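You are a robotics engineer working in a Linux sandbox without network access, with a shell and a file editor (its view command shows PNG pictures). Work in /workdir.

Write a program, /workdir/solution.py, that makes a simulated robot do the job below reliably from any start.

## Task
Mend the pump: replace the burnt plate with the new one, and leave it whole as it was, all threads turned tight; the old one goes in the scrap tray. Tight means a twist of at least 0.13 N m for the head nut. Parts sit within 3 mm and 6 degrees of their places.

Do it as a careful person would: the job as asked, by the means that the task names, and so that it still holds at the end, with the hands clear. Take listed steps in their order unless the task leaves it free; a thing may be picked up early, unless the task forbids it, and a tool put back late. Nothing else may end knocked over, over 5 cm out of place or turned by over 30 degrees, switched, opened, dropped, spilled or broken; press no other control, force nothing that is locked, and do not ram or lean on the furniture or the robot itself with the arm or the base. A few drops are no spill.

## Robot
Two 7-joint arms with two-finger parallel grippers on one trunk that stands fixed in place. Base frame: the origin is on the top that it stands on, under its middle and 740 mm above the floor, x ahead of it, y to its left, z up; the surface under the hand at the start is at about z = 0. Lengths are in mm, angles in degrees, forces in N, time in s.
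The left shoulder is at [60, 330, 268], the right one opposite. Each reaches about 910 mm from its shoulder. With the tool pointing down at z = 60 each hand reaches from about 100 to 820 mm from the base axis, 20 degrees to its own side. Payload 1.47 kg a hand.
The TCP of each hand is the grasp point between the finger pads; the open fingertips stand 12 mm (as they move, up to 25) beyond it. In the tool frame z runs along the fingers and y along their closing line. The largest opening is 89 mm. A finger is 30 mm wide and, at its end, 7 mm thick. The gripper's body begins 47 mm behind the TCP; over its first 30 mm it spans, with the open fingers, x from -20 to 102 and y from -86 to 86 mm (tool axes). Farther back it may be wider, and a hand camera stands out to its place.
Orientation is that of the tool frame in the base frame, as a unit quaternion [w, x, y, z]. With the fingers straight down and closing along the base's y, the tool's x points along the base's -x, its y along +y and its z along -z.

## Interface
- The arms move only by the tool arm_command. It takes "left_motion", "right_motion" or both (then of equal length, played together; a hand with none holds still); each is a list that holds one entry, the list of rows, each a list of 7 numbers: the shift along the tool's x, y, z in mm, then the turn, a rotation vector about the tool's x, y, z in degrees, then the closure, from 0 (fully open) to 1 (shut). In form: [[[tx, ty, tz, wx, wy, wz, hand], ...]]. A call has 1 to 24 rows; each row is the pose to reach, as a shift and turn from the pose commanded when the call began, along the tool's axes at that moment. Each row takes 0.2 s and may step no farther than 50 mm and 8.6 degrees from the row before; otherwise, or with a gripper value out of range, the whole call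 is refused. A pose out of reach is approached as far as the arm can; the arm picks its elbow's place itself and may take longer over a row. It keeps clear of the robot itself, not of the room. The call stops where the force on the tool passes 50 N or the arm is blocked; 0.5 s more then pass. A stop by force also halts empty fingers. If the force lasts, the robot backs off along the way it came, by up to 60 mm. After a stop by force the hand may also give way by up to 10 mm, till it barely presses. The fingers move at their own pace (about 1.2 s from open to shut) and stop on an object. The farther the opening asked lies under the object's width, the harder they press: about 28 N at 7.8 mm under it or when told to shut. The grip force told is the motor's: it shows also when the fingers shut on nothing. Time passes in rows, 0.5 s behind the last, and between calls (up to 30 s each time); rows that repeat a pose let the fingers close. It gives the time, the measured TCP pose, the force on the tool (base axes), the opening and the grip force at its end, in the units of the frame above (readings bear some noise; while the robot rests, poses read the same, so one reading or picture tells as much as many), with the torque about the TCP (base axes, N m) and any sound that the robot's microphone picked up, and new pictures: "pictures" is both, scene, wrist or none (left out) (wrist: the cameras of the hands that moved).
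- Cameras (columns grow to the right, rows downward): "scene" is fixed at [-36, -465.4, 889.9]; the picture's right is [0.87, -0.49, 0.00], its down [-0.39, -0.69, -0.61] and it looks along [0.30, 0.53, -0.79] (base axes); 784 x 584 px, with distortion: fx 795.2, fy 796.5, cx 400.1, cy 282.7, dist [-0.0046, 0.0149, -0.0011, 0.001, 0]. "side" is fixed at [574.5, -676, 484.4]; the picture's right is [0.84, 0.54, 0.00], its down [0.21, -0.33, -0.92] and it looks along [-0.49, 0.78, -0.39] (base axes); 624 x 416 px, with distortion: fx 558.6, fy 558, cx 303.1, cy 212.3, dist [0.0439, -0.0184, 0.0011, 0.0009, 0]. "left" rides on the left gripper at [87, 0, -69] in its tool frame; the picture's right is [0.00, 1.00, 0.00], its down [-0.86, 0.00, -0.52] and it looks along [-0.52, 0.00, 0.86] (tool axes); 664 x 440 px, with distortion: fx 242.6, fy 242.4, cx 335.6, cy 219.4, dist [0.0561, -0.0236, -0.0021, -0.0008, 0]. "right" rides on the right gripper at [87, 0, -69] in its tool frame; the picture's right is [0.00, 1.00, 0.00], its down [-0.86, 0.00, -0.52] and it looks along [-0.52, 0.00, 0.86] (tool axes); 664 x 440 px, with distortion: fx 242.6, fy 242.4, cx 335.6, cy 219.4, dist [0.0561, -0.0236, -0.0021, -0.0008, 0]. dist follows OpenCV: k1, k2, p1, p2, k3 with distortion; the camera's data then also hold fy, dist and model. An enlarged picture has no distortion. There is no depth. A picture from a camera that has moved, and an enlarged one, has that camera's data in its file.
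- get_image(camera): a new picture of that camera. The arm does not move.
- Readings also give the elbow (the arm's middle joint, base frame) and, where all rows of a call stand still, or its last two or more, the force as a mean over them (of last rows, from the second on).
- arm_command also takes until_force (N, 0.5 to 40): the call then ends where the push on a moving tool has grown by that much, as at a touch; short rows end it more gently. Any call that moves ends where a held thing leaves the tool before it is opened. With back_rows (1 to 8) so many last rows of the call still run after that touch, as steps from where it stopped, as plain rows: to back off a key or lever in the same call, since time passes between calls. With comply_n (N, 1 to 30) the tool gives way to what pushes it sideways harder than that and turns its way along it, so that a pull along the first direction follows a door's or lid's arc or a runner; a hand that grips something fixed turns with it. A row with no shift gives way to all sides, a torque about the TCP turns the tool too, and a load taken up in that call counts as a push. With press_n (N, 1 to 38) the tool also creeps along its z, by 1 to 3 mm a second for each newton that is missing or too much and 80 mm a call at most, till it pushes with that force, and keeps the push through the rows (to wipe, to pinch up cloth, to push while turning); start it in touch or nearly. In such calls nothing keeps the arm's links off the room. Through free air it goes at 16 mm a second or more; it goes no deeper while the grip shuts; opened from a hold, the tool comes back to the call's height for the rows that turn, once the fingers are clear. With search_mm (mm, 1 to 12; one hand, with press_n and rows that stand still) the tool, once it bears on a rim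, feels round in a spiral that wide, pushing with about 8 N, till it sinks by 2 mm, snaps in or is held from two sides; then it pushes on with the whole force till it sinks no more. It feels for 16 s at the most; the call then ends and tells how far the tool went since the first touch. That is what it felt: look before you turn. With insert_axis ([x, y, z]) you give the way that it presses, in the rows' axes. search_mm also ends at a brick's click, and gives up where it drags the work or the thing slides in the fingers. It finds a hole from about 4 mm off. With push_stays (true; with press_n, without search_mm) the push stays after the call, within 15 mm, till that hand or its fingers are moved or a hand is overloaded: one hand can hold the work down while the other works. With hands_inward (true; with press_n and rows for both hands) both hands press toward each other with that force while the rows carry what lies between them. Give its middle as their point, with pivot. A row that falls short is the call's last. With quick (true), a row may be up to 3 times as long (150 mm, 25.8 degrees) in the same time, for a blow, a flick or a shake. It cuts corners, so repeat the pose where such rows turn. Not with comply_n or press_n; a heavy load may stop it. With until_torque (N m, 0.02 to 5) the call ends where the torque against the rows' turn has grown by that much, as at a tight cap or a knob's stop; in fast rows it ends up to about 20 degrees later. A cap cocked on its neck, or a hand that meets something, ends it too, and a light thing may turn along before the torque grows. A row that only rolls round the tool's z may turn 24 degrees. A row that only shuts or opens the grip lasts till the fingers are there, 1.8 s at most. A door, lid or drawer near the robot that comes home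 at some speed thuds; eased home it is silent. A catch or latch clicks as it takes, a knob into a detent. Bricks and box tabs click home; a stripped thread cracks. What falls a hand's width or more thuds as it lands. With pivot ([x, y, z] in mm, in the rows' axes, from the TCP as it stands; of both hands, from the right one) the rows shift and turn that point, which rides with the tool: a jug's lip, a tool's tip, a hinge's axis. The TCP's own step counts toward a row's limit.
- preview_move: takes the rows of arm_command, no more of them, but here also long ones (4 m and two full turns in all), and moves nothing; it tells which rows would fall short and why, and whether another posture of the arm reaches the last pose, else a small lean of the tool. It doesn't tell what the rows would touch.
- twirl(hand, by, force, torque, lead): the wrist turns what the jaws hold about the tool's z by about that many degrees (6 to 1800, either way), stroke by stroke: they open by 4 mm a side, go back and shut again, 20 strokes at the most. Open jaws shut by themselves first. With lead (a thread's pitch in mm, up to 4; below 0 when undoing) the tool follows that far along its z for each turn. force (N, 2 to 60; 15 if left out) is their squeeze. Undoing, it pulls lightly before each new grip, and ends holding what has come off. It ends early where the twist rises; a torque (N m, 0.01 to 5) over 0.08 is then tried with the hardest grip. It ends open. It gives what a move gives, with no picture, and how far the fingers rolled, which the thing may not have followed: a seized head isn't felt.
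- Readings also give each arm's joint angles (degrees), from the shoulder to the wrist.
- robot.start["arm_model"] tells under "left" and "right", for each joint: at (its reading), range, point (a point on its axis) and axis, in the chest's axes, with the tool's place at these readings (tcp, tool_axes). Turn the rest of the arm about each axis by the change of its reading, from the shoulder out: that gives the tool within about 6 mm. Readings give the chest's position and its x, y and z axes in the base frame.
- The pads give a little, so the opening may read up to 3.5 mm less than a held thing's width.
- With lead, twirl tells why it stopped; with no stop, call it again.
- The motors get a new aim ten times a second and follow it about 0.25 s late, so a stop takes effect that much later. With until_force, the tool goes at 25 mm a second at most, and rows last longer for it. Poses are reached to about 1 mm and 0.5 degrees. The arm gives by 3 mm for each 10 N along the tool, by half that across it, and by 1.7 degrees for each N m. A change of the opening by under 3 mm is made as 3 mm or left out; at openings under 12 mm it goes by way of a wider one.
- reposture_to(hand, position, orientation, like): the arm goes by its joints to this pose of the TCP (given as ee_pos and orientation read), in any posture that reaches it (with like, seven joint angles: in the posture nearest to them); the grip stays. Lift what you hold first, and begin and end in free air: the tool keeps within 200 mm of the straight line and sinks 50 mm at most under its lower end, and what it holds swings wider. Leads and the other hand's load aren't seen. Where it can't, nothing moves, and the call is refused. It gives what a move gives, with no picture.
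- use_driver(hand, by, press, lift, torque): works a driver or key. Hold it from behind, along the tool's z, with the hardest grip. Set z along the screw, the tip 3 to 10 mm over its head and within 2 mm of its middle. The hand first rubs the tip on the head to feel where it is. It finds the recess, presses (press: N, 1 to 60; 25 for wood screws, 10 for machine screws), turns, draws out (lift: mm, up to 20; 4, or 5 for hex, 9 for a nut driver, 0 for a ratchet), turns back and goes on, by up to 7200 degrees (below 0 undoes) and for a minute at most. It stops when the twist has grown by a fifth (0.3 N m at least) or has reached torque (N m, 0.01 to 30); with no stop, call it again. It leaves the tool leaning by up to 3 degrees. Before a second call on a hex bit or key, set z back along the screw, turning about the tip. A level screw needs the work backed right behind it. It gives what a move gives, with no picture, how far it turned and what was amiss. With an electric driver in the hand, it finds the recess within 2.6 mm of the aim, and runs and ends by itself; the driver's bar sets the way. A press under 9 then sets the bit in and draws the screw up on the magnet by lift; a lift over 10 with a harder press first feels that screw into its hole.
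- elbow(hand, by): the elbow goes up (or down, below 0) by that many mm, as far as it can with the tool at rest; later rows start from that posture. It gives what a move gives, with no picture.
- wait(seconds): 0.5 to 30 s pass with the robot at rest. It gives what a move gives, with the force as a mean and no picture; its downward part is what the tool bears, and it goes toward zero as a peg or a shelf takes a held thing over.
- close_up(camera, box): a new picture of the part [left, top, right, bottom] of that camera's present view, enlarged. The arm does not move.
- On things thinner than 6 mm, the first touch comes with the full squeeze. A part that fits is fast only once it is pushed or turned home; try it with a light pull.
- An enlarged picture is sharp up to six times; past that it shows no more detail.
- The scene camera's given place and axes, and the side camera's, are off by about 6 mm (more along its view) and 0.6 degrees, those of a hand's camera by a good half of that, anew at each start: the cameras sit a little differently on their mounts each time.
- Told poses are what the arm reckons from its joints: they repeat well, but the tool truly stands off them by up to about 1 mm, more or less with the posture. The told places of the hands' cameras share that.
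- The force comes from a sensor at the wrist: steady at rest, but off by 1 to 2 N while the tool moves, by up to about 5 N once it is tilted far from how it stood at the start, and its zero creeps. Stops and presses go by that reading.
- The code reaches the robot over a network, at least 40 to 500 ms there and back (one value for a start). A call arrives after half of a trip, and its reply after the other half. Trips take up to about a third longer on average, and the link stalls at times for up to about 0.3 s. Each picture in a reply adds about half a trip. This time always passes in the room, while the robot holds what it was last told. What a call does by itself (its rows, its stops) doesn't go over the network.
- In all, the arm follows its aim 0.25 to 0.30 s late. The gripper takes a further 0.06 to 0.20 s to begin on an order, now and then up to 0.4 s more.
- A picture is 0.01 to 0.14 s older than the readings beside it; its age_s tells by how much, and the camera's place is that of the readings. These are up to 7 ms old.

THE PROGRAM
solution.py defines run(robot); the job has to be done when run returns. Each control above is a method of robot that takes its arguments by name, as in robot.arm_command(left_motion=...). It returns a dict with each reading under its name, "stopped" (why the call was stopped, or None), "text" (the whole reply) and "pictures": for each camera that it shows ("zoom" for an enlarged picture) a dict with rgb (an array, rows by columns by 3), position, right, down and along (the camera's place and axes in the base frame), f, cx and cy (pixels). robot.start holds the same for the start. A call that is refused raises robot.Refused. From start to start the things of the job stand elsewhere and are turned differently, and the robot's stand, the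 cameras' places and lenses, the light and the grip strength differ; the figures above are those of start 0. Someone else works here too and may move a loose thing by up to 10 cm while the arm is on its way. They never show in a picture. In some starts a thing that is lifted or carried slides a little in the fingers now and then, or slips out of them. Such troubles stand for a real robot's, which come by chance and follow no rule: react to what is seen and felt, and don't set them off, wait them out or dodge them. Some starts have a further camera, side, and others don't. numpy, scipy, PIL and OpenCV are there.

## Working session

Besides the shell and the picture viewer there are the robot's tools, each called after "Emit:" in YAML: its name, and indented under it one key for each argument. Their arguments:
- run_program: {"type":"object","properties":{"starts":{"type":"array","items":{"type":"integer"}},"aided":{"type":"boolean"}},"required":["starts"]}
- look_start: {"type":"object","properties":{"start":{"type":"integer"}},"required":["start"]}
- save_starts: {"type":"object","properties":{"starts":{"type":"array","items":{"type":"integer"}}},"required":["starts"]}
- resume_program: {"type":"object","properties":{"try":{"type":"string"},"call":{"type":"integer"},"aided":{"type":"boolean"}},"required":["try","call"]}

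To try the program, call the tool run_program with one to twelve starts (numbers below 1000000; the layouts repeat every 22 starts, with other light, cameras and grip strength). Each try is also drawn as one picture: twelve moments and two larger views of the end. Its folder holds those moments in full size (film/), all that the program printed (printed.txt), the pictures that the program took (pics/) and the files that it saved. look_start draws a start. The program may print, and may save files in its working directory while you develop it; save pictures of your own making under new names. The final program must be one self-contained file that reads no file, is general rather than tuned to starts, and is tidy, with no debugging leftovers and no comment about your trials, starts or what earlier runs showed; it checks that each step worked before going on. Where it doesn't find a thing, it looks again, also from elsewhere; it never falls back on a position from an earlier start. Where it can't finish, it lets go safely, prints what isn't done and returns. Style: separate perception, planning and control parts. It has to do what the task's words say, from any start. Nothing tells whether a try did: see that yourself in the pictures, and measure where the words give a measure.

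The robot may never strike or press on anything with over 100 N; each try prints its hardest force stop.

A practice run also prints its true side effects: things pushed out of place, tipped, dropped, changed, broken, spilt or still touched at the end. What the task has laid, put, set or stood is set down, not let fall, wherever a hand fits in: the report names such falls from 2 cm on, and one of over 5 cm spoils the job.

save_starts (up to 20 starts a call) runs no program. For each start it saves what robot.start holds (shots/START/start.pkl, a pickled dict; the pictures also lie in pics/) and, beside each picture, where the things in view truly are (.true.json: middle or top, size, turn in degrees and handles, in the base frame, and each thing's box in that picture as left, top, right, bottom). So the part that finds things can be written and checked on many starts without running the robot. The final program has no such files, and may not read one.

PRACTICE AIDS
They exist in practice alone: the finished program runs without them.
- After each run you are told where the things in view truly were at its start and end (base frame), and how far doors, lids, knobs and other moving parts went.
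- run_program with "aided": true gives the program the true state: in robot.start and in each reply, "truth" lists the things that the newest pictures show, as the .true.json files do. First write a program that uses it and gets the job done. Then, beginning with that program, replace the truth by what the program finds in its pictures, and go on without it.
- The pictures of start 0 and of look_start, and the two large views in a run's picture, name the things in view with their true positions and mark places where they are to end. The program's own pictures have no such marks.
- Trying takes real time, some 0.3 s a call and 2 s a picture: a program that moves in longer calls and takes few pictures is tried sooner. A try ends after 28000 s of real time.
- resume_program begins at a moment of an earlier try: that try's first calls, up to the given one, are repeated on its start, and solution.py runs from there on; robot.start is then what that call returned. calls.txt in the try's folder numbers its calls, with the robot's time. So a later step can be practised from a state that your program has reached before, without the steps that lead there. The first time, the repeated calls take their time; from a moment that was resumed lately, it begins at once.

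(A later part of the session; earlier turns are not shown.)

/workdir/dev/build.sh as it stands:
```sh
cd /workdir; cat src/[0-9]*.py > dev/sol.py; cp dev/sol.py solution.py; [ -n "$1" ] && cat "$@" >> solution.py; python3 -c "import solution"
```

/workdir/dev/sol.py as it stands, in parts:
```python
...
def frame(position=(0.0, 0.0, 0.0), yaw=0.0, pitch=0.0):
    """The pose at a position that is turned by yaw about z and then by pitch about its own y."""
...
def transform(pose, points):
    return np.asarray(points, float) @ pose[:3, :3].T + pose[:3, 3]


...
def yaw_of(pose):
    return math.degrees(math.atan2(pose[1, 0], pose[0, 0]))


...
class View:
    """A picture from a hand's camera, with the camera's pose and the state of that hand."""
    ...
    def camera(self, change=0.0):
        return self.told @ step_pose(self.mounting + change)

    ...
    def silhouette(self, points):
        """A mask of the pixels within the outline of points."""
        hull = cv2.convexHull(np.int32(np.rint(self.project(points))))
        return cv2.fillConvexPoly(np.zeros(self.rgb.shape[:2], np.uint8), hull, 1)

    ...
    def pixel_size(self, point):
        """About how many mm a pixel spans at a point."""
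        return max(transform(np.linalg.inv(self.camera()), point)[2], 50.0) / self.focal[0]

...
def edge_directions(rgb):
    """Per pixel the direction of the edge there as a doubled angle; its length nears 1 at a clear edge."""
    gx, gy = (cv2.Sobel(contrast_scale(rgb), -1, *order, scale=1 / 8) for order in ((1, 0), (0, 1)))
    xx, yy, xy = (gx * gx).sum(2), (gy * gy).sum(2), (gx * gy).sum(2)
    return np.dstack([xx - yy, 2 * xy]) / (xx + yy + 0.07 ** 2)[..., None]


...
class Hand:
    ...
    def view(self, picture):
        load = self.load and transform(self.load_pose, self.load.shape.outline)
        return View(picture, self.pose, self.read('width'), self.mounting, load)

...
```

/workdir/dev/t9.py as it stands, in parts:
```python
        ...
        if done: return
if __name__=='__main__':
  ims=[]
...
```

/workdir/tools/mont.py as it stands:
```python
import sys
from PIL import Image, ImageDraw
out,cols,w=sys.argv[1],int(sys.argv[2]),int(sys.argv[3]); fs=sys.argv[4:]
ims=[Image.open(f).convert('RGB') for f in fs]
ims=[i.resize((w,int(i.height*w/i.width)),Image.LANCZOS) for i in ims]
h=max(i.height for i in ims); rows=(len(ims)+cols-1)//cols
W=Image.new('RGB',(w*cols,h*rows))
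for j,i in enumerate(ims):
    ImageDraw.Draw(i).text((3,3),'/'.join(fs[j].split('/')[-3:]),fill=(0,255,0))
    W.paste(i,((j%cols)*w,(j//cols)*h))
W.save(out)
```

```bash
cd /workdir; cat src/5_job.py
```

```text
# ======================================================================================================
# The job
# ======================================================================================================

TRIES = 12
NUT_RISE = 9.5                # from a nut's seat to where its thread catches
SNUG, TIGHT, FULL_TORQUE = 0.1, 0.16, 0.2     # N m
ASIDE, TO_TRAY, TO_SEAT = 'aside', 'to the scrap tray', 'to its seat'


def surroundings(shape, pose, margin):
    """The corners of a box round the edges by which a thing is known."""
    (x, y), z = np.abs(shape.edges[:, :2]).max(0) + margin, shape.edges[:, 2]
    return transform(pose, lattice((-x, x), (-y, y), (z.min(), z.max()), 1000.0))


class Job:
    def __init__(self, robot):
        self.hands = {side: Hand(robot, side) for side in BASES}
        self.planner = Planner()
        self.views = {side: [] for side in BASES}
        self.stage = 'finding the things'

    # --- The steps in their order ---------------------------------------------------------------------

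    def mend(self):
        self.insist(self.survey)
        self.insist(self.measure_pump)
        self.stage = 'getting the new plate within reach'
        self.insist(self.lies_well, self.new_plate, self.planner.seat_site(self.new_plate))
        for part in [*self.nuts, self.shroud, self.head]:
            self.bring(part, ASIDE)
        self.bring(self.burnt_plate, TO_TRAY)
        for part in [self.new_plate, self.head, self.shroud, *self.nuts]:
            self.bring(part, TO_SEAT)
        self.stage = 'looking the work over'
        self.insist(self.inspect)

    def insist(self, step, *arguments):
        """Repeats a step till it says that it is done."""
        for _ in range(TRIES):
            try:
                self.free_hands()
                if step(*arguments):
                    return
            except Setback as setback:
                print(f'While {self.stage}: {setback}.')
        raise Setback('it did not work after several tries')

    def free_hands(self):
        """Clears up after a setback: notes a lost load, lets go of what is not carried, and eases a stuck arm."""
        for hand in self.hands.values():
            if hand.load and not hand.holds(hand.load.shape):
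                hand.load.pose = frame((*hand.load_pose[:2, 3], 0.0), yaw_of(hand.load_pose))
                hand.load.lost, hand.load = True, None
            elif not hand.load and hand.read('width') > hand.opening + 5.0:
                hand.set_opening(min(hand.read('width') + 11.0, FULL_OPENING))
            if hand.stuck_at is not None:
                self.planner.failures[hand.side].append(hand.stuck_at)
                hand.stuck_at = None
                self.go(hand, easy_pose(hand.side, hand.pose))

    def leave(self):
        """Sets down what is still held, and takes the hands out of the way."""
        self.stage = 'taking the hands clear'
        for hand in self.hands.values():
            if hand.load:
                self.bring(hand.load, ASIDE)
        self.insist(self.rest_both)

    # --- Moving about ---------------------------------------------------------------------------------

    def go(self, hand, goal):
        space = self.planner.space(hand.side, hand.load)
        hand.travel(space.route(hand.pose, hand.twist, goal, hand.body))

    def go_over(self, hand, part, shape, pose, grip):
        """Takes the hand to its place over a grip, provided that the arm can go on down to that grip."""
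        space = self.planner.space(hand.side, part)
        route = space.route(hand.pose, hand.twist, space.hover(shape, pose, grip), hand.body)
        hand.check_reach(route[::-4][::-1] + [pose @ grip])
        hand.travel(route)

    def rest(self, hand):
        if distance(hand.pose, rest_pose(hand.side)) > 20.0:
            self.go(hand, rest_pose(hand.side))

    def rest_both(self):
        for hand in self.hands.values():
            self.rest(hand)
        return True

    def call_up(self, side=None):
        """The hand of a side, or the main one, with the other hand out of its way."""
        side = side or self.planner.main_side
        self.rest(self.hands[other_side(side)])
        return self.hands[side]

    def fail_at(self, hand, tool, reason):
        self.planner.failures[hand.side].append(tool)
        raise Setback(reason)

    # --- Looking --------------------------------------------------------------------------------------

    def survey(self):
        """Looks over the top with each hand, from other places each time, and finds pump, plate and tray."""
        x, heading = [(350.0, 0.0), (280.0, 30.0), (420.0, -30.0)][len(self.views['right']) // 3 % 3]
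        for hand in self.hands.values():
            for y in (100.0, 330.0, 560.0):
                self.go(hand, tool_pose((x, OUTWARD[hand.side] * y, 400.0), OUTWARD[hand.side] * heading))
                self.views[hand.side].append(hand.look())
            self.rest(hand)
        things = []
        for name, shape in (('pump', PUMP), ('new plate', NEW_PLATE), ('scrap tray', TRAY)):
            pose, score = search(sum(self.views.values(), []), shape, frame((250.0, 0.0, 0.0)), (280, 800),
                                 range(0, 180, 6), 3.0)
            if score < LIKENESS:
                raise Setback(f'the {name} is not to be seen')
            things.append(Thing(name, shape, pose))
        self.pump, self.new_plate, self.tray = self.planner.things = things
        self.pump.fitted, self.planner.pump = True, self.pump
        self.planner.choose_main_side()
        return True

    def look_down_on_pump(self, hand, twist, height):
        """Takes the hand over the pump and returns a close view of its top."""
        self.go(hand, twisted(hand.side, (*self.pump.pose[:2, 3], height), twist) @ frame((-15.0, 0.0, 0.0)))
        return hand.close_up(surroundings(PUMP, self.pump.pose, 22.0))

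    def measure_pump(self):
        """Sees the pump from three sides, which sets the camera right, too, and maps the room round it."""
        hand = self.call_up()
        self.map_clutter()
        views, sightings = [], []
        for twist in (-100.0, 0.0, 100.0):
            views.append(self.look_down_on_pump(hand, twist, 235.0))
            sightings.append(find_resting(views[-1], PUMP, self.pump.pose, 21.0))
            self.views[hand.side].append(hand.look())
            if sightings[-1] is None:
                self.survey()
                raise Setback('the pump is not where it seemed to be')
        self.pump.pose, hand.calibrated = calibrate(views, sightings), True
        self.map_clutter()

        def fitted(name, shape, position):
            seat = self.pump.pose @ frame(position)
            return Thing(name, shape, seat, seat, True)

        self.nuts = [fitted(f'{rank} nut', NUT, (*stud, NUT_SEAT))
                     for rank, stud in zip(('first', 'second', 'third', 'fourth'), STUDS)]
        self.shroud = fitted('shroud', SHROUD, (0.0, 0.0, SHROUD_SEAT))
        self.head = fitted('cylinder head', HEAD, (0.0, 0.0, HEAD_SEAT))
        self.burnt_plate = fitted('burnt plate', BURNT_PLATE, (0.0, 0.0, PLATE_SEAT))
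        self.new_plate.seat = self.burnt_plate.seat
        self.planner.things += [*self.nuts, self.shroud, self.head, self.burnt_plate]
        return True

    def map_clutter(self):
        self.planner.clutter = clutter_heights(self.views.values(), self.planner.things)

    def sight(self, hand, shape, expected):
        """The pose of a thing that should rest near the expected one, as seen from here; or None."""
        view = hand.close_up(surroundings(shape, expected, 22.0))
        pose = find_resting(view, shape, expected, 0.0 if hand.calibrated else 21.0)
        if pose is not None and not hand.calibrated:
            calibrate_depth(view, pose, expected[2, 3])
            pose, hand.calibrated = find_resting(view, shape, expected, 0.0), True
        return None if pose is None else settle(view, shape, pose, expected[2, 3])

    def find_again(self, hand, thing):
        """Looks from several places for a thing that is not where it was."""
        shape, last = thing.shape, frame((*thing.pose[:2, 3], 0.0), yaw_of(thing.pose))
        taken = [other.pose for other in self.planner.things if other.shape is shape and other is not thing]
        area = lattice((-170, 170), (-170, 170), (0, 0), 170.0) + last[:3, 3]
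        for shift in ((0, 0), (60, 150), (60, -150), (-90, 0), (150, 0)):
            position = last[:3, 3] + [*shift, 330.0] - [90.0 * bool(hand.load), 0.0, 0.0]
            lookout = tool_pose((max(position[0], 240.0), *position[1:]), 0.0)
            if math.isinf(reach_cost(hand.side, lookout)):
                continue
            self.go(hand, lookout)
            rough, score = search([hand.close_up(area)], shape, last, (170, 170), turns(shape, 90, 5),
                                  1.0 if shape is NUT else 2.0, taken)
            pose = self.sight(hand, shape, rough) if score > LIKENESS else None
            if pose is not None:
                thing.pose, thing.fitted, thing.lost = pose, False, False
                return
        raise Setback(f'the {thing.name} is not to be found')

    def recover(self, part):
        """Looks for a part that has slipped from a hand: on its seat, if it was lost near there, and on the top."""
        hand = self.call_up()
        hand.opening = FULL_OPENING
        if distance(part.pose, part.seat) < 30.0:
            seat = raised(part.seat, NUT_RISE) if part.shape is NUT else part.seat
            self.go(hand, twisted(hand.side, (*seat[:2, 3], 220.0), 0.0))
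            if self.sight(hand, part.shape, seat) is not None:
                part.pose = seat @ frame(yaw=180 * round((yaw_of(part.pose) - yaw_of(seat)) / 180))
                part.fitted, part.lost = True, False
                return
        self.find_again(hand, part)

    def confirm(self, hand, thing):
        """Looks at a thing and brings its pose up to date; tells whether it was where it was thought."""
        pose = self.sight(hand, thing.shape, thing.pose)
        if pose is None:
            print(f'The {thing.name} is not where it was; looking for it.')
            self.find_again(hand, thing)
            return False
        in_place, thing.pose = distance(pose, thing.pose) < 6.0, pose
        return in_place

    def check_grip(self, hand):
        """Sees how the load sits in the jaws now; tells whether that could be made out."""
        shape = hand.load.shape
        if not hand.holds(shape):
            raise Setback(f'the {hand.load.name} has slipped out')
        view = hand.close_up(surroundings(shape, hand.load_pose, 10.0))
        view.covered = None
        pose = find_held(view, shape, hand.load_pose)
        if pose is not None:
            hand.grip = np.linalg.solve(pose, hand.pose)
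        return pose is not None

    def inspect(self):
        hand = self.call_up()
        if find_resting(self.look_down_on_pump(hand, 0.0, 235.0), PUMP, self.pump.pose, 0.0) is None:
            raise Setback('the pump does not look whole')
        return True

    # --- Carrying parts -------------------------------------------------------------------------------

    def bring(self, part, aim):
        self.stage = f'bringing the {part.name} {aim}'
        self.insist(self.carry, part, aim)

    def site(self, part, aim):
        if aim == ASIDE:
            return None
        return self.planner.seat_site(part) if aim == TO_SEAT else self.planner.tray_site(part, self.tray)

    def carry(self, part, aim):
        """Takes a part one stretch of its way; tells whether that was the last one."""
        hand = next((hand for hand in self.hands.values() if hand.load), None)
        if part.lost:
            self.recover(part)
        if hand is None and aim == ASIDE and not part.fitted:
            return True
        if hand is None:
            hand = self.unscrew(part) if part.fitted and part.shape is NUT else self.take(part, self.site(part, aim))
        return hand is not None and self.put(hand, part, aim)

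    def lies_well(self, part, goal):
        """Tells whether a part is best gripped where it lies. If it is not, drags it to a better place."""
        cost = self.planner.grasp(part, goal)[0]
        if cost > DRAG_COST:
            drag_cost, drag = self.planner.drag(part, goal)
            if drag_cost < cost:
                self.drag(part, *drag)
                return False
        return True

    def take(self, part, goal):
        """Takes a part up and returns the hand; returns None if it had to be sought or dragged first."""
        if not part.fitted and not self.lies_well(part, goal):
            return None
        choice = self.planner.grasp(part, goal)[1]
        if choice is None:
            raise Setback('no hand can get at it')
        hand, grip = self.call_up(choice[0]), choice[1]
        if not self.line_up(hand, part, part.shape, grip):
            return None
        above, tool = hand.pose, part.pose @ grip
        if not hand.ease_to(tool):
            hand.follow([above])
            self.fail_at(hand, tool, 'the hand met something on its way down')
        hand.set_opening(part.shape.width - SQUEEZE)
        if not hand.holds(part.shape):
            hand.set_opening(part.shape.opening)
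            hand.follow([above])
            self.fail_at(hand, tool, 'the jaws did not close on it')
        self.lift(hand, part, grip)
        return hand

    def line_up(self, hand, part, shape, grip):
        """Brings the hand straight over a grip, unless a look from there shows that the part has been moved."""
        hand.opening = shape.opening
        self.go_over(hand, part, shape, part.pose, grip)
        if not self.confirm(hand, part):
            return False
        hand.line_up(part.pose @ grip)
        return True

    def lift(self, hand, part, grip):
        start = hand.pose
        height = self.planner.space(hand.side, part).hover(part.shape, part.pose, grip)[2, 3]
        above = raised(start, height - start[2, 3])
        if not hand.ease_to(above, 18.0) and hand.holds(part.shape):
            hand.creep_to(start)
            hand.set_opening(part.shape.opening)
            hand.follow([above])
            self.fail_at(hand, start, 'it did not come up freely')
        hand.load, hand.grip, part.fitted = part, grip, False
        hand.raise_elbow()

    def drag(self, part, press, path):
        """Slides a part over the top with the fingertips pressed on a lug, and sees where it has got to."""
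        hand = self.call_up()
        if not self.line_up(hand, part, by_the_lug(part.shape), press):
            return
        above, tool = hand.pose, part.pose @ press
        if hand.ease_to(raised(tool, 5.0)):
            hand.creep_to(raised(tool, -4.0))
        if hand.pose[2, 3] > tool[2, 3] + 18.0:
            hand.follow([above])
            self.fail_at(hand, tool, 'the hand met something on its way down')
        start = hand.pose
        hand.follow([frame(pose[:3, 3] - path[0][:3, 3]) @ start for pose in path], press_n=10.0)
        part.pose = frame((*(hand.pose - start)[:2, 3], 0.0)) @ part.pose
        hand.play([step_between(hand.pose, raised(hand.pose, 20.0))])
        hand.rise_to(above)
        self.confirm(hand, part)

    def put(self, hand, part, aim):
        """Brings a held part to its aim, or else sets it down for a better grip; tells which it was."""
        goal = self.site(part, aim)
        pose = self.planner.placing(hand.side, part, hand.grip, goal) if self.check_grip(hand) and goal else None
        if pose is None:
            pose = self.planner.parking(hand.side, part, hand.grip, goal)
            if pose is None:
                raise Setback('there is no room to set it down')
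            self.set_down(hand, part, pose)
            return aim == ASIDE
        if aim == TO_TRAY:
            return self.put_in_tray(hand, part, pose)
        return self.screw_on(hand, part) if part.shape is NUT else self.fit(hand, part, pose)

    def hold_over(self, hand, part, pose):
        """Carries the load to straight over a pose and sees that it has not slid much on the way."""
        planned = pose @ hand.grip
        self.go_over(hand, part, part.shape, pose, hand.grip)
        self.check_grip(hand)
        tool = pose @ hand.grip
        if np.abs(step_between(planned, tool)).max() > 5.0:
            raise Setback('it has slid in the fingers')
        hand.line_up(tool)
        return hand.pose

    def lower_and_release(self, hand, part, pose, above):
        """Lowers the load till it rests at the pose's height, lets go and looks at it."""
        tool = pose @ hand.grip
        if not hand.ease_to(raised(tool, 7.0)) or hand.creep_to(raised(tool, -7.0)) \
                or hand.pose[2, 3] > tool[2, 3] + 4.0 or not hand.holds(part.shape):
            hand.rise_to(above)
            self.fail_at(hand, tool, 'it did not come to rest at the right height')
        self.release(hand, pose)
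        hand.follow([above])

    def release(self, hand, pose):
        hand.load.pose = pose
        hand.set_opening(hand.load.shape.opening)
        hand.load = None

    def set_down(self, hand, part, pose):
        self.lower_and_release(hand, part, pose, self.hold_over(hand, part, pose))
        self.confirm(hand, part)

    def put_in_tray(self, hand, part, pose):
        above = self.hold_over(hand, part, pose)
        if not self.confirm(hand, self.tray):
            return False
        self.lower_and_release(hand, part, pose, above)
        return self.confirm(hand, part)

    def fit(self, hand, part, pose):
        """Threads a flat part onto the four studs and lowers it to its seat."""
        above = self.hold_over(hand, part, pose)
        entry = STUD_TOP - pose[2, 3]
        for shift in [(0.0, 0.0), *FEELING_STEPS]:
            shifted = frame((*shift, 0.0)) @ pose
            tool = shifted @ hand.grip
            if hand.ease_to(raised(tool, entry + 4.0)) and hand.creep_to(raised(tool, entry - 7.0)):
                break
            hand.follow([raised(hand.pose, 4.0)])
        else:
            hand.follow([above])
            self.fail_at(hand, tool, 'it did not go onto the studs')
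        self.lower_and_release(hand, part, shifted, above)
        part.pose, part.fitted = pose, True
        return self.confirm(hand, part)

    # --- Nuts -----------------------------------------------------------------------------------------

    def regrip(self, hand, nut, twist):
        """Lets go of a nut on its stud, turns back to a twist and grips it again."""
        if hand.stuck_at is None:
            hand.turn(self.planner.nut_grip(nut), hand.twist - twist, opening=NUT.opening)
        if hand.stuck_at is not None:
            raise Setback('the arm cannot turn so far')
        step = step_between(hand.pose, self.planner.on_nut(nut, twist))
        hand.play([step, [*step, NUT.width - SQUEEZE]])
        self.check_nut(hand, nut)

    def check_nut(self, hand, nut):
        if not hand.holds(NUT):
            hand.set_opening(NUT.opening)
            nut.fitted, nut.lost = False, True
            raise Setback('the jaws did not close on it')

    def unscrew(self, nut):
        """Undoes a nut stroke by stroke, lifts it off and returns the hand."""
        hand, grip = self.call_up(), self.planner.nut_grip(nut)
        low, high = self.planner.sweep(nut)
        hand.opening = NUT.opening
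        self.go(hand, raised(self.planner.on_nut(nut, (low + high) / 2), 55.0))
        if not self.confirm(hand, nut):
            return None
        hand.turn(grip, hand.twist - low)
        tool = self.planner.on_nut(nut, low)
        hand.follow([raised(tool, 25.0)])
        if not hand.ease_to(tool):
            self.fail_at(hand, tool, 'the hand met something on its way down')
        slack_force, thread_end = hand.read('force'), NUT_SEAT + NUT_RISE
        for _ in range(math.ceil(10 * 360 / (high - low))):
            # A nut that has dropped onto its stud does not turn back until it has been turned on a little.
            run_up = 40.0 * (nut.pose[2, 3] > thread_end - 1.5)
            self.regrip(hand, nut, low + run_up)
            if run_up:
                hand.turn(grip, run_up, 8.0)
            hand.turn(grip, low - high, lead=THREAD_PITCH)
            rise = THREAD_PITCH * (hand.twist - low - run_up) / 360
            nut.pose = raised(nut.pose, min(rise, thread_end - nut.pose[2, 3]))
            if nut.pose[2, 3] > NUT_SEAT + 6.0 and not hand.is_held_down(slack_force):
                nut.pose = frame(nut.pose[:3, 3], yaw_of(hand.pose))
                self.lift(hand, nut, grip)
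                return hand
        raise Setback('it does not come off')

    def screw_on(self, hand, nut):
        """Starts a held nut on its stud, runs it down and tightens it."""
        low, high = self.planner.sweep(nut)
        start = raised(nut.seat, NUT_RISE)
        heading = azimuth(hand.side, start[:3, 3]) + high
        pose = frame(start[:3, 3], heading - yaw_of(hand.grip))
        above = self.hold_over(hand, nut, pose)
        for shift in [(0.0, 0.0), *FEELING_STEPS]:
            tool = frame((*shift, 0.0)) @ pose @ hand.grip
            hand.ease_to(raised(tool, 6.0))
            slack_force = hand.read('force')
            hand.creep_to(raised(tool, -4.0))
            hand.turn(hand.grip, min(high - low, 120), 8.0, THREAD_PITCH, until_torque=SNUG)
            if hand.is_held_down(slack_force):
                break
            hand.follow([raised(hand.pose, 8.0)])
            hand.turn(hand.grip, hand.twist - high)
        else:
            hand.follow([above])
            self.fail_at(hand, tool, 'its thread did not catch')
        self.release(hand, frame(start[:3, 3], yaw_of(hand.pose)))
        nut.pose, nut.fitted = raised(nut.pose, -THREAD_PITCH * (high - hand.twist) / 360), True
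        self.run_down(hand, nut, low, high)
        hand.set_opening(NUT.opening)
        hand.follow([raised(hand.pose, 45.0)])
        hand.raise_elbow()
        return True

    def run_down(self, hand, nut, low, high):
        """With open jaws round a nut on its stud: turns it on, stroke by stroke, till it is tight on its seat."""
        grip, slack_torque = self.planner.nut_grip(nut), hand.read('torque')[2]
        stops = 0
        for _ in range(math.ceil(10 * 360 / (high - low))):
            flats = yaw_of(nut.pose) - azimuth(hand.side, nut.pose[:3, 3])
            self.regrip(hand, nut, high + 10 - (high + 10 - flats) % 60)
            stopped = False
            while not stopped and hand.stuck_at is None and hand.twist > low + 6:
                before, near_seat = hand.twist, nut.pose[2, 3] < NUT_SEAT + 2.5
                stopped = hand.turn(grip, min(before - low, 120 if near_seat else 240), 5.0 if near_seat else 24.0,
                                    THREAD_PITCH, until_torque=SNUG)
                height = max(NUT_SEAT, nut.pose[2, 3] - THREAD_PITCH * (before - hand.twist) / 360)
                nut.pose = frame((*nut.pose[:2, 3], height), yaw_of(hand.pose))
            if stopped and near_seat and self.tighten(hand, nut, slack_torque):
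                return
            stops += stopped
            if stops == 4:
                break
        raise Setback('it does not get tight on its seat')

    def tighten(self, hand, nut, slack_torque):
        """Turns a snug nut on in small steps, reading the torque at rest; tells whether it is tight."""
        grip = self.planner.nut_grip(nut)
        readings, torque = [0.0, 0.0], 0.0
        while torque < FULL_TORQUE and len(readings) < 14:
            hand.play([step_between(grip, frame(yaw=-1.5) @ grip)] * 3)
            readings.append(hand.read('torque')[2] - slack_torque)
            torque = max(torque, np.mean(readings[-3:]))
        if torque >= TIGHT:
            print(f'The {nut.name} is tight at {torque:.2f} N m.')
        elif hand.read('width') < NUT.width + 0.8:
            nut.pose = frame(nut.pose[:3, 3], yaw_of(hand.pose))
        return torque >= TIGHT


def run(robot):
    job = Job(robot)
    try:
        job.mend()
        print('The pump is mended, and the burnt plate is in the scrap tray.')
    except (Setback, robot.Refused) as trouble:
        print(f'Not done. Gave up while {job.stage}: {trouble}.')
    try:
        job.leave()
    except (Setback, robot.Refused) as trouble:
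        print(f'The hands could not be taken clear: {trouble}.')
```

```bash
cd /workdir; ls runs/024_start*/ | grep -v '^$' | head -120 | tr '\n' ' '; echo; cat dev/e22.py; cat dev/log.py | head -80
```

```text
runs/024_start23/: calls.txt film film.png log.txt n0_lying_near0.pkl n0_lying_near0.png n0_lying_near1.pkl n0_lying_near1.png n1_lying_near0.pkl n1_lying_near0.png pics printed.txt solution.py v144_rest.pkl v144_rest.png v47_rest.pkl v47_rest.png runs/024_start24/: calls.txt far0.pkl far0.png far1.pkl far1.png far2.pkl far2.png film film.png log.txt n0_lying_near0.pkl n0_lying_near0.png n0_lying_near1.pkl n0_lying_near1.png n0_zoom0.pkl n0_zoom0.png n0_zoom1.pkl n0_zoom1.png n0_zoom2.pkl n0_zoom2.png n1_lying_near0.pkl n1_lying_near0.png n1_lying_near1.pkl n1_lying_near1.png n1_upturned_near0.pkl n1_upturned_near0.png n1_upturned_near1.pkl n1_upturned_near1.png n1_zoom0.pkl n1_zoom0.png n1_zoom1.pkl n1_zoom1.png n1_zoom2.pkl n1_zoom2.png n2_up_near0.pkl n2_up_near0.png n2_up_near1.pkl n2_up_near1.png n2_zoom0.pkl n2_zoom0.png n2_zoom1.pkl n2_zoom1.png n2_zoom2.pkl n2_zoom2.png pics printed.txt solution.py v149_rest.pkl v149_rest.png v238_rest.pkl v238_rest.png v47_rest.pkl v47_rest.png runs/024_start28/: calls.txt film film.png log.txt n0_lying_near0.pkl n0_lying_near0.png n0_lying_near1.pkl n0_lying_near1.png n1_lying_near0.pkl n1_lying_near0.png n1_lying_near1.pkl n1_lying_near1.png n1_upturned_near0.pkl n1_upturned_near0.png n1_upturned_near1.pkl n1_upturned_near1.png pics printed.txt solution.py v49_rest.pkl v49_rest.png runs/024_start29/: calls.txt film film.png log.txt n0_lying_near0.pkl n0_lying_near0.png n0_lying_near1.pkl n0_lying_near1.png n1_lying_near0.pkl n1_lying_near0.png pics printed.txt solution.py v47_rest.pkl v47_rest.png runs/024_start30/: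 calls.txt film film.png log.txt n0_lying_near0.pkl n0_lying_near0.png n0_lying_near1.pkl n0_lying_near1.png pics 

def run(robot):
    global _LOG
    _LOG = open('log.txt', 'w')
    r = _Proxy(robot); job = Job(r); P = job.planner; rng = np.random.default_rng(int(abs(robot.start['left_ee_pos'][0]) * 10))
    job.insist(job.survey); job.insist(job.measure_pump)
    def truths():
        return [x for x in (robot.get_image(camera=P.main_side).get('truth') or []) if x['name'] == 'head nut']
    def near(pose):
        c = [x for x in truths() if x['centre'][2] < 100]
        return min(c, key=lambda x: math.dist(x['centre'][:2], pose[:2, 3])) if c else None
    def save(tag, v, x):
        v = copy.copy(v); v.rgb = v.rgb.astype(np.uint8)
        pickle.dump((dict(v.__dict__), x), open(f'{tag}.pkl', 'wb')); cv2.imwrite(f'{tag}.png', v.rgb[..., ::-1])
    def tip(h, nut):
        for _ in range(4):
            try:
                job.free_hands()
                site = P.tipping_site(nut); site.admits = lambda g: True
                cost, pose = P.rater(h.side, nut, site)(h.grip)
                print('tip at', _pz(pose), round(cost, 1), 'twist', round(twist_of(h.side, pose @ h.grip)))
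                job.go_over(h, nut, nut.shape, pose, h.grip); above = h.pose
                job.lower_and_release(h, nut, pose, above); print('  J', h.read('joint angles'))
                nut.pose = frame((*pose[:2, 3], 0), yaw_of(pose)); return
            except Setback as e: print(e)
    def views(h, nut, tag):
        job.go(h, twisted(h.side, (*nut.pose[:2, 3], 150), 0))
        x = near(nut.pose); print(tag, x)
        nut.pose[:2, 3] = x['centre'][:2]
        for j, tw in enumerate((0, 100)):
            h.opening = 30.5
            job.go(h, twisted(h.side, (*nut.pose[:2, 3], 85), tw))
            save(f'{tag}_near{j}', h.close_up(lattice((-30, 30), (-30, 30), (0, 15), 100.0) + nut.pose[:3, 3]), (x, tag, yaw_of(nut.pose)))
    for k, nut in enumerate(job.nuts[:3]):
        h = None
        while h is None: h = job.unscrew(nut)
        if k == 2:
            pose = P.parking(h.side, nut, h.grip, None); job.set_down(h, nut, pose); views(h, nut, f'n{k}_up'); continue
        tip(h, nut); nut.shape = LYING_NUT; nut.pose = nut.pose @ frame(yaw=180); views(h, nut, f'n{k}_lying')
        if k == 1:
            nut.pose = nut.pose @ frame(yaw=180); g = tipping_grip(LYING_NUT)
            job.go_over(h, nut, nut.shape, nut.pose, g); h.ease_to(nut.pose @ g); h.set_opening(9.5); print('width', h.read('width')); job.lift(h, nut, g)
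            tip(h, nut); nut.shape = UPTURNED_NUT; views(h, nut, f'n{k}_upturned')
    h.opening = 89
    mid = np.mean([n.pose[:3, 3] for n in job.nuts[:3]], 0); mid = (mid + P.pump.pose[:3, 3]) / 2
    for j, tw in enumerate((0, 90, -90)):
        job.go(h, twisted(h.side, (max(mid[0], 270), mid[1], 330), tw))
        t = truths()
        save(f'far{j}', h.close_up(lattice((-170, 170), (-170, 170), (0, 0), 170.0) + mid), (t, [(_n.name, _name(_n.shape), _n.pose) for _n in P.things]))
        for k, n in enumerate(job.nuts[:3]):
            save(f'n{k}_zoom{j}', h.close_up(lattice((-30, 30), (-30, 30), (0, 15), 100.0) + n.pose[:3, 3]), (near(n.pose), ('lying', 'upturned', 'up')[k], yaw_of(n.pose)))


# ---- dev logging
import copy, sys, time, pickle, traceback
np.set_printoptions(precision=2, suppress=True, linewidth=250)
_LOG = None; _N = [0]; _TRUTH = [None]
def L(*a):
    print(*a, file=_LOG, flush=True)
def tilt_of(pose): return math.degrees(math.acos(np.clip(pose[2, 2], -1.0, 1.0)))
def _pz(p): return None if p is None else np.r_[p[:3, 3], yaw_of(p), tilt_of(p)]
class _Proxy:
    def __init__(s, r):
        s._r = r; s.start = dict(r.start); s.Refused = r.Refused
        if not all(k in (r.start.get('pictures') or {}) for k in BASES):
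            s.start['pictures'] = {k: r.get_image(camera=k)['pictures'][k] for k in BASES}
    def __getattr__(s, name):
        f = getattr(s._r, name)
        def call(**k):
            _N[0] += 1
            try: r = f(**k)
            except s.Refused as e: L(_N[0], name, 'REFUSED', e, str(k)[:600]); raise
            if r.get('truth'): _TRUTH[0] = r['truth']
            side = k.get('hand') or k.get('camera') or ('left' if 'left_motion' in k else 'right')
            extra = [l[:200] for l in r['text'].split('\n') if not l.startswith(('t:', 'left_', 'right_', 'chest', 'truth', 'stops so far')) and 'joints allow' not in l]
            if name == 'preview_move': L(_N[0], 'preview', r['text'][:200].replace('\n', ' ')); return r
            if name in ('get_image', 'close_up'): return r
            g = lambda n: r[side + '_' + n]
            R = Rotation.from_quat(np.roll(g('orientation'), -1)).as_matrix()
            rows = k.get(side + '_motion', [[]])[0]
            if name == 'elbow': extra = []
            L(_N[0], name[:3], side[0], f't{r["t"]:.0f}', len(rows), np.round(rows[-1], 1) if rows else '', {a: b for a, b in k.items() if 'motion' not in a and a not in ('hand', 'by')} or '',
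              'p', g('ee_pos'), f'hd {math.degrees(math.atan2(R[1,0],R[0,0])):.1f}', 'F', g('force'), 'T', g('torque'), 'w', g('width'), 'J', str([round(a) for a in g('joint angles')]).replace(' ',''), 'ez', round(g('elbow')[2]), extra or '')
            return r
        return call
_refine0 = refine; _Q = []
def refine(*a, **k):
    r = _refine0(*a, **k); _Q.append(round(r[1], 2)); return r
def _name(shape): return next((n for n in ('NUT', 'SHROUD', 'HEAD', 'NEW_PLATE', 'BURNT_PLATE', 'TRAY', 'PUMP') if globals()[n].edges is shape.edges), '?')
_TN = dict(NUT='head nut', SHROUD='red air shroud', HEAD='finned cylinder head', NEW_PLATE='new plate', BURNT_PLATE='burnt plate', TRAY='scrap', PUMP='red air shroud')
def _tr(shape, p):
    c = [t for t in (_TRUTH[0] or []) if t['name'] == _TN[_name(shape)]]
    if not c: return ''
    t = min(c, key=lambda t: np.linalg.norm(np.array(t.get('centre', t.get('top')))[:2] - p[:2, 3]))
    return f"TRUE {t.get('centre', t.get('top'))} {t.get('yaw')} {t.get('tilt')}"
def _wrapfind(f, tag):
    def g(view, shape, expected, *a):
        _Q.clear(); p = f(view, shape, expected, *a)
        L('  #', _N[0], tag, _name(shape), 'exp', _pz(expected), 'diff', None if p is None else step_between(expected, p), _Q, _tr(shape, expected))
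        if p is None or max(_Q) < 0.65 or (tag == 'held' and np.abs(step_between(expected, p)).max() > 3):
            v = copy.copy(view); v.rgb = view.rgb.astype(np.uint8)
            pickle.dump((dict(v.__dict__), _name(shape), expected, a), open(f'v{_N[0]}_{tag}.pkl', 'wb')); cv2.imwrite(f'v{_N[0]}_{tag}.png', v.rgb[..., ::-1])
        return p
    return g
find_resting = _wrapfind(find_resting, 'rest'); find_held = _wrapfind(find_held, 'held')
_search0 = search
def search(views, shape, around, reach, *a):
    r = _search0(views, shape, around, reach, *a)
    if reach[0] > 100: L('  # search', _name(shape), _pz(r[0]), round(r[1], 2))
    return r
def _wrapm(cls, name, show=lambda r: ''):
    f = getattr(cls, name)
    def g(self, *a, **k):
        L('>>', name, *[getattr(x, 'name', x) for x in a if isinstance(x, (Thing, str))])
        try: r = f(self, *a, **k)
        except Setback as e: L('!! SETBACK in', name, e); raise
        if show(r): L('<<', name, show(r))
        return r
    setattr(cls, name, g)
for _m in ('carry', 'drag', 'find_again', 'unscrew', 'screw_on', 'fit', 'set_down', 'put_in_tray', 'recover', 'tighten', 'inspect', 'measure_pump', 'leave'): _wrapm(Job, _m)
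_wrapm(Planner, 'grasp', lambda r: f'{r[0]:.1f} {r[1] and (r[1][0], _pz(r[1][1]))}'); _wrapm(Planner, 'drag', lambda r: f'{r[0]:.1f}')
_run0 = run
def run(robot):
    global _LOG
    _LOG = open('log.txt', 'w'); t0 = time.time()
    try: _run0(_Proxy(robot))
    except Exception: L(traceback.format_exc()); print(traceback.format_exc()[-600:])
    L('real', time.time() - t0)
```

```bash
cd /workdir; ls runs/024_start*/n*.png runs/023_start26/n*.png | wc -l; python3 tools/mont.py /tmp/m.png 6 220 $(ls runs/024_start*/n*near0.png | head -24); ls runs/024_start*/n*near0.png | head -24 | sed 's/runs.024_start//' | tr '\n' ' '
```

```text
56
23/n0_lying_near0.png 23/n1_lying_near0.png 24/n0_lying_near0.png 24/n1_lying_near0.png 24/n1_upturned_near0.png 24/n2_up_near0.png 28/n0_lying_near0.png 28/n1_lying_near0.png 28/n1_upturned_near0.png 29/n0_lying_near0.png 29/n1_lying_near0.png 30/n0_lying_near0.png 33/n0_lying_near0.png 36/n0_lying_near0.png 40/n0_lying_near0.png 40/n1_lying_near0.png 40/n1_upturned_near0.png 40/n2_up_near0.png 
```

View /tmp/m.png

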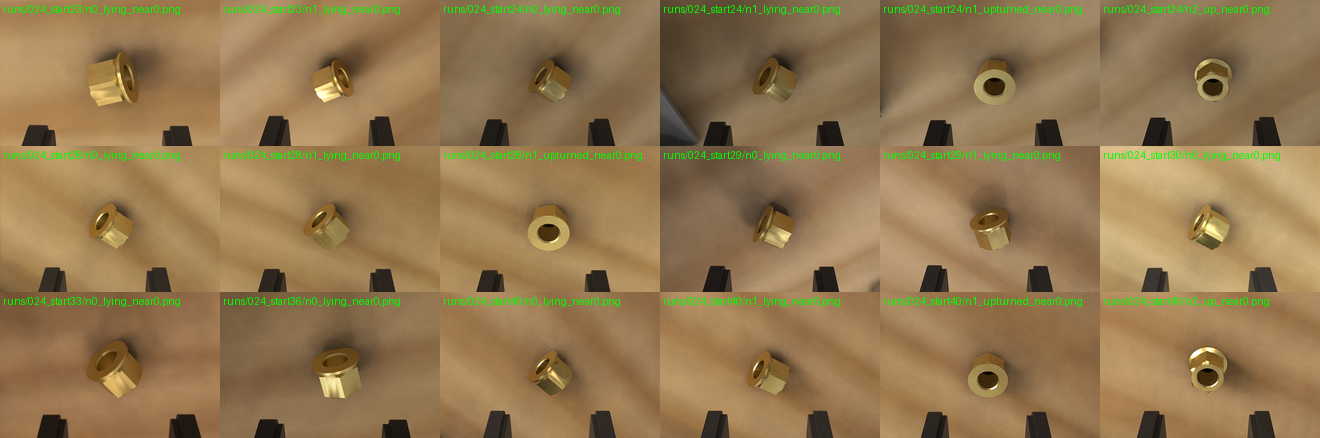

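```bash
cd /workdir; python3 tools/mont.py /tmp/m.png 3 520 runs/024_start24/far0.png runs/024_start24/far1.png runs/024_start40/far0.png runs/024_start40/n0_zoom0.png runs/024_start24/n1_zoom1.png runs/024_start40/n2_zoom2.png; ls runs/023_start26/*.pkl; ls dev
```

```text
runs/023_start26/n0_far.pkl
runs/023_start26/n0_near0.pkl
runs/023_start26/n0_near1.pkl
runs/023_start26/n1_far.pkl
build.sh
e1.py
e10.py
e11.py
e12.py
e2.py
e20.py
e21.py
e22.py
e3.py
e4.py
e5.py
e6.py
e7.py
e8.py
e9.py
ed.py
hoplib.py
kin0.py
kin1.py
lay.py
log.py
meas.py
mk.sh
p1.py
p2.py
p3.py
sol.py
t1.py
t10.py
t11.py
t12.py
t13.py
t14.py
t15.py
t2.py
t3.py
t4.py
t5.py
t6.py
t7.py
t8.py
t9.py
tp.py
v.py
xlib.py
ylib.py
```

View /tmp/m.png

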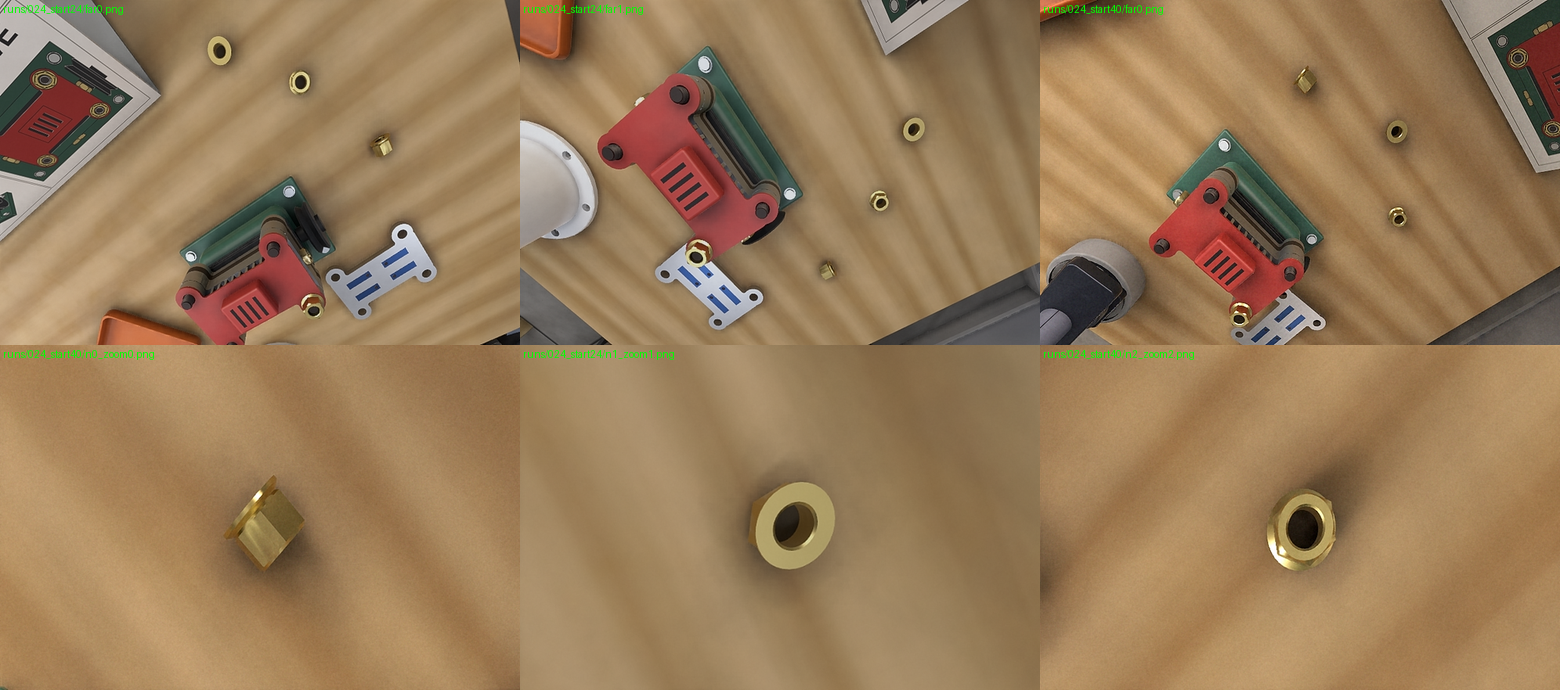

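```bash
cd /workdir; sh dev/build.sh >/dev/null; cat > dev/t16.py <<'EOF'
import pickle, glob, sys, time
from sol import *
np.set_printoptions(precision=2, suppress=True, linewidth=200)
def load(f):
    d, x = pickle.load(open(f, 'rb'))[:2]
    v = View.__new__(View); v.__dict__.update(d); v.rgb = np.float32(v.rgb); return v, x

def ring(radius, z, count=24):
    angles = np.radians(np.arange(count) * 360 / count + 30)
    return np.c_[radius * np.cos(angles), radius * np.sin(angles), np.full(count, z)]
FLANGE = np.vstack([ring(10.5, 0), ring(10.5, 1.6)])
HEX = np.vstack([ring(9.8, 1.6, 6), ring(9.8, 14.2, 6), ring(8.22, 15)])
def sketch(view, pose):
    eye = transform(np.linalg.inv(pose), view.camera()[:3, 3])[2]
    layers = [HEX, FLANGE, ring(10.5, 0), ring(5.75, 0)] if eye < 0 else [FLANGE, HEX] + [ring(8.22, 15), ring(5.75, 15)] * int(eye > 15)
    img = np.zeros(view.rgb.shape[:2], np.float32)
    for k, pts in enumerate(layers): img[view.silhouette(transform(pose, pts)) > 0] = k + 1
    return img
ATT = {'up': [frame(yaw=y) for y in (0, 15, 30, 45)],
       'upturned': [frame((0, 0, 15), y, 180) for y in (0, 15, 30, 45)],
       'lying': [frame(yaw=y) @ frame((7, 0, 10.5), 0, -95) for y in range(0, 360, 10)]}
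def match(view, pos, cell=0.35):
    scale = min(1.0, view.pixel_size(pos) / cell)
    def field(img): return edge_directions(cv2.GaussianBlur(cv2.resize(img, None, fx=scale, fy=scale, interpolation=cv2.INTER_AREA), (0, 0), 0.8))
    seen = field(view.rgb)
    out = {}
    for name, atts in ATT.items():
        best = (0,)
        for a in atts:
            pose = frame(pos) @ a
            s = sketch(view, pose)
            t = field(np.dstack([20 * (2 ** s - 1)] * 3))
            l, top, w, h = cv2.boundingRect(np.uint8(np.abs(t).sum(2) > 0.1))
            t = t[top:top + h, l:l + w]
            r = cv2.matchTemplate(seen, t, cv2.TM_CCORR) / (t ** 2).sum()
            _, sc, _, at = cv2.minMaxLoc(r)
            if sc > best[0]: best = (sc, a, (np.array(at) - (l, top)) / scale)
        out[name] = best
    return out
if __name__ == '__main__':
  for f in sorted(glob.glob('../runs/024_start*/n*.pkl')):
    v, (x, tag, yaw) = load(f); tag = tag.split('_')[-1]
    pos = np.r_[x['centre'][:2], 0]; t0 = time.time()
    o = match(v, pos); k = max(o, key=lambda k: o[k][0])
    print(f[17:-4].ljust(24), tag.ljust(8), 'OK ' if k == tag else 'BAD', {n: round(o[n][0], 2) for n in o}, 'shift mm', o[k][2] * v.pixel_size(pos), 'yaw', round(yaw_of(o[k][1] @ frame(pitch=95))), x.get('yaw'), x.get('tilt'), round(time.time() - t0, 1))
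EOF
cd dev; python3 t16.py
```

```text
23/n0_lying_near0        lying    OK  {'up': 0.2, 'upturned': 0.19, 'lying': 0.55} shift mm [-0.35 -0.7 ] yaw -70 110.0 98 0.5
23/n0_lying_near1        lying    OK  {'up': 0.19, 'upturned': 0.22, 'lying': 0.37} shift mm [1.05 0.  ] yaw -70 110.0 98 0.5
23/n1_lying_near0        lying    OK  {'up': 0.21, 'upturned': 0.24, 'lying': 0.54} shift mm [ 0.  -0.7] yaw -100 84.0 98 0.7
24/n0_lying_near0        lying    OK  {'up': 0.24, 'upturned': 0.24, 'lying': 0.43} shift mm [-0.7 -0.7] yaw 0 -92.0 93 0.7
24/n0_lying_near1        lying    OK  {'up': 0.18, 'upturned': 0.17, 'lying': 0.41} shift mm [ 1.05 -0.7 ] yaw 0 -92.0 93 0.8
24/n0_zoom0              lying    OK  {'up': 0.27, 'upturned': 0.23, 'lying': 0.48} shift mm [ 0.35 -1.75] yaw 0 -92.0 93 0.9
24/n0_zoom1              lying    OK  {'up': 0.22, 'upturned': 0.19, 'lying': 0.45} shift mm [ 2.45 -1.05] yaw 0 -92.0 93 0.7
24/n0_zoom2              lying    OK  {'up': 0.3, 'upturned': 0.24, 'lying': 0.5} shift mm [0.   0.35] yaw 0 -92.0 93 1.1
24/n1_lying_near0        lying    OK  {'up': 0.21, 'upturned': 0.25, 'lying': 0.54} shift mm [ 0.   -0.35] yaw 30 -152.0 98 0.7
24/n1_lying_near1        lying    OK  {'up': 0.19, 'upturned': 0.18, 'lying': 0.47} shift mm [0.7 0. ] yaw 30 -152.0 98 0.6
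24/n1_upturned_near0     upturned OK  {'up': 0.35, 'upturned': 0.56, 'lying': 0.27} shift mm [-0.7   0.35] yaw 30 -152.0 180 0.6
24/n1_upturned_near1     upturned OK  {'up': 0.31, 'upturned': 0.58, 'lying': 0.28} shift mm [ 0.  -0.7] yaw 30 -152.0 180 0.6
24/n1_zoom0              upturned OK  {'up': 0.37, 'upturned': 0.73, 'lying': 0.28} shift mm [-1.05  0.35] yaw 45 -152.0 180 0.9
24/n1_zoom1              upturned OK  {'up': 0.33, 'upturned': 0.66, 'lying': 0.27} shift mm [ 1.05 -2.45] yaw 30 -152.0 180 0.9
24/n1_zoom2              upturned OK  {'up': 0.37, 'upturned': 0.76, 'lying': 0.34} shift mm [1.75 1.05] yaw 30 -152.0 180 0.7
24/n2_up_near0           up       OK  {'up': 0.62, 'upturned': 0.36, 'lying': 0.32} shift mm [-0.7   0.35] yaw 180 -121.0 0 0.7
24/n2_up_near1           up       OK  {'up': 0.56, 'upturned': 0.35, 'lying': 0.34} shift mm [0.35 0.  ] yaw 180 -121.0 0 0.6
24/n2_zoom0              up       OK  {'up': 0.6, 'upturned': 0.46, 'lying': 0.29} shift mm [-0.35 -0.7 ] yaw 180 -121.0 0 1.1
24/n2_zoom1              up       OK  {'up': 0.59, 'upturned': 0.4, 'lying': 0.35} shift mm [ 2.1  -1.75] yaw 180 -121.0 0 0.8
24/n2_zoom2              up       OK  {'up': 0.64, 'upturned': 0.39, 'lying': 0.33} shift mm [0.7  1.05] yaw 180 -121.0 0 1.0
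28/n0_lying_near0        lying    OK  {'up': 0.23, 'upturned': 0.23, 'lying': 0.48} shift mm [ 0.35 -1.05] yaw 90 6.0 97 0.7
28/n0_lying_near1        lying    OK  {'up': 0.19, 'upturned': 0.21, 'lying': 0.46} shift mm [0.7 0. ] yaw 90 6.0 97 0.7
28/n1_lying_near0        lying    OK  {'up': 0.18, 'upturned': 0.2, 'lying': 0.31} shift mm [ 0.   -1.05] yaw 70 -21.0 90 0.7
28/n1_lying_near1        lying    OK  {'up': 0.23, 'upturned': 0.23, 'lying': 0.31} shift mm [ 0.  -2.1] yaw 60 -21.0 90 0.7
28/n1_upturned_near0     upturned OK  {'up': 0.33, 'upturned': 0.57, 'lying': 0.28} shift mm [ 1.05 -0.7 ] yaw 45 38.0 180 0.6
28/n1_upturned_near1     upturned OK  {'up': 0.29, 'upturned': 0.49, 'lying': 0.23} shift mm [0.7 0.7] yaw 45 38.0 180 0.7
29/n0_lying_near0        lying    OK  {'up': 0.25, 'upturned': 0.2, 'lying': 0.53} shift mm [-0.7  -0.35] yaw 30 -61.0 93 0.6
29/n0_lying_near1        lying    OK  {'up': 0.19, 'upturned': 0.18, 'lying': 0.48} shift mm [ 0.35 -0.7 ] yaw 30 -61.0 93 0.6
29/n1_lying_near0        lying    OK  {'up': 0.25, 'upturned': 0.2, 'lying': 0.37} shift mm [ 0.35 -0.35] yaw 60 -34.0 90 0.7
30/n0_lying_near0        lying    OK  {'up': 0.23, 'upturned': 0.23, 'lying': 0.38} shift mm [-0.35 -1.05] yaw 100 4.0 90 0.7
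30/n0_lying_near1        lying    OK  {'up': 0.26, 'upturned': 0.26, 'lying': 0.33} shift mm [ 0.7 -0.7] yaw 90 4.0 90 0.7
33/n0_lying_near0        lying    OK  {'up': 0.22, 'upturned': 0.23, 'lying': 0.46} shift mm [-0.35 -1.05] yaw 30 32.0 98 0.5
33/n0_lying_near1        lying    OK  {'up': 0.21, 'upturned': 0.2, 'lying': 0.54} shift mm [ 1.05 -0.35] yaw 30 32.0 98 0.5
36/n0_lying_near0        lying    OK  {'up': 0.19, 'upturned': 0.21, 'lying': 0.34} shift mm [ 0.   -1.05] yaw 0 -86.0 90 0.5
36/n0_lying_near1        lying    OK  {'up': 0.25, 'upturned': 0.19, 'lying': 0.38} shift mm [ 1.75 -1.4 ] yaw 0 -86.0 90 0.5
40/n0_lying_near0        lying    OK  {'up': 0.19, 'upturned': 0.2, 'lying': 0.33} shift mm [-1.05  0.  ] yaw 90 3.0 90 0.7
40/n0_lying_near1        lying    OK  {'up': 0.28, 'upturned': 0.24, 'lying': 0.35} shift mm [ 0.   -1.05] yaw 90 3.0 90 0.7
40/n0_zoom0              lying    OK  {'up': 0.24, 'upturned': 0.18, 'lying': 0.34} shift mm [-0.35 -0.7 ] yaw 90 3.0 90 1.2
40/n0_zoom1              lying    OK  {'up': 0.25, 'upturned': 0.27, 'lying': 0.35} shift mm [ 0.7 -0.7] yaw 90 3.0 90 0.9
40/n0_zoom2              lying    OK  {'up': 0.27, 'upturned': 0.29, 'lying': 0.41} shift mm [0.35 0.35] yaw 90 3.0 90 0.9
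40/n1_lying_near0        lying    OK  {'up': 0.21, 'upturned': 0.21, 'lying': 0.45} shift mm [-0.7  0.7] yaw 90 92.0 98 0.8
40/n1_lying_near1        lying    OK  {'up': 0.19, 'upturned': 0.2, 'lying': 0.47} shift mm [-0.7  -0.35] yaw 90 92.0 98 0.7
40/n1_upturned_near0     upturned OK  {'up': 0.29, 'upturned': 0.55, 'lying': 0.26} shift mm [-0.35  0.7 ] yaw 0 63.0 180 0.7
40/n1_upturned_near1     upturned OK  {'up': 0.27, 'upturned': 0.43, 'lying': 0.25} shift mm [-0.7  -0.35] yaw 0 63.0 180 0.7
40/n1_zoom0              upturned OK  {'up': 0.26, 'upturned': 0.49, 'lying': 0.2} shift mm [0. 0.] yaw 0 63.0 180 1.0
40/n1_zoom1              upturned OK  {'up': 0.29, 'upturned': 0.63, 'lying': 0.29} shift mm [-0.35 -0.7 ] yaw 0 63.0 180 0.7
40/n1_zoom2              upturned OK  {'up': 0.28, 'upturned': 0.46, 'lying': 0.24} shift mm [1.05 0.  ] yaw 15 63.0 180 1.2
40/n2_up_near0           up       OK  {'up': 0.53, 'upturned': 0.3, 'lying': 0.29} shift mm [0.  0.7] yaw 180 -120.0 0 0.7
40/n2_up_near1           up       OK  {'up': 0.46, 'upturned': 0.31, 'lying': 0.28} shift mm [0. 0.] yaw 180 -120.0 0 0.7
40/n2_zoom0              up       OK  {'up': 0.53, 'upturned': 0.4, 'lying': 0.31} shift mm [ 0.35 -0.35] yaw 180 -120.0 0 0.8
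40/n2_zoom1              up       OK  {'up': 0.5, 'upturned': 0.34, 'lying': 0.28} shift mm [0.35 0.  ] yaw 180 -120.0 0 0.7
40/n2_zoom2              up       OK  {'up': 0.6, 'upturned': 0.46, 'lying': 0.3} shift mm [ 0.7  -0.35] yaw 180 -120.0 0 1.2
```

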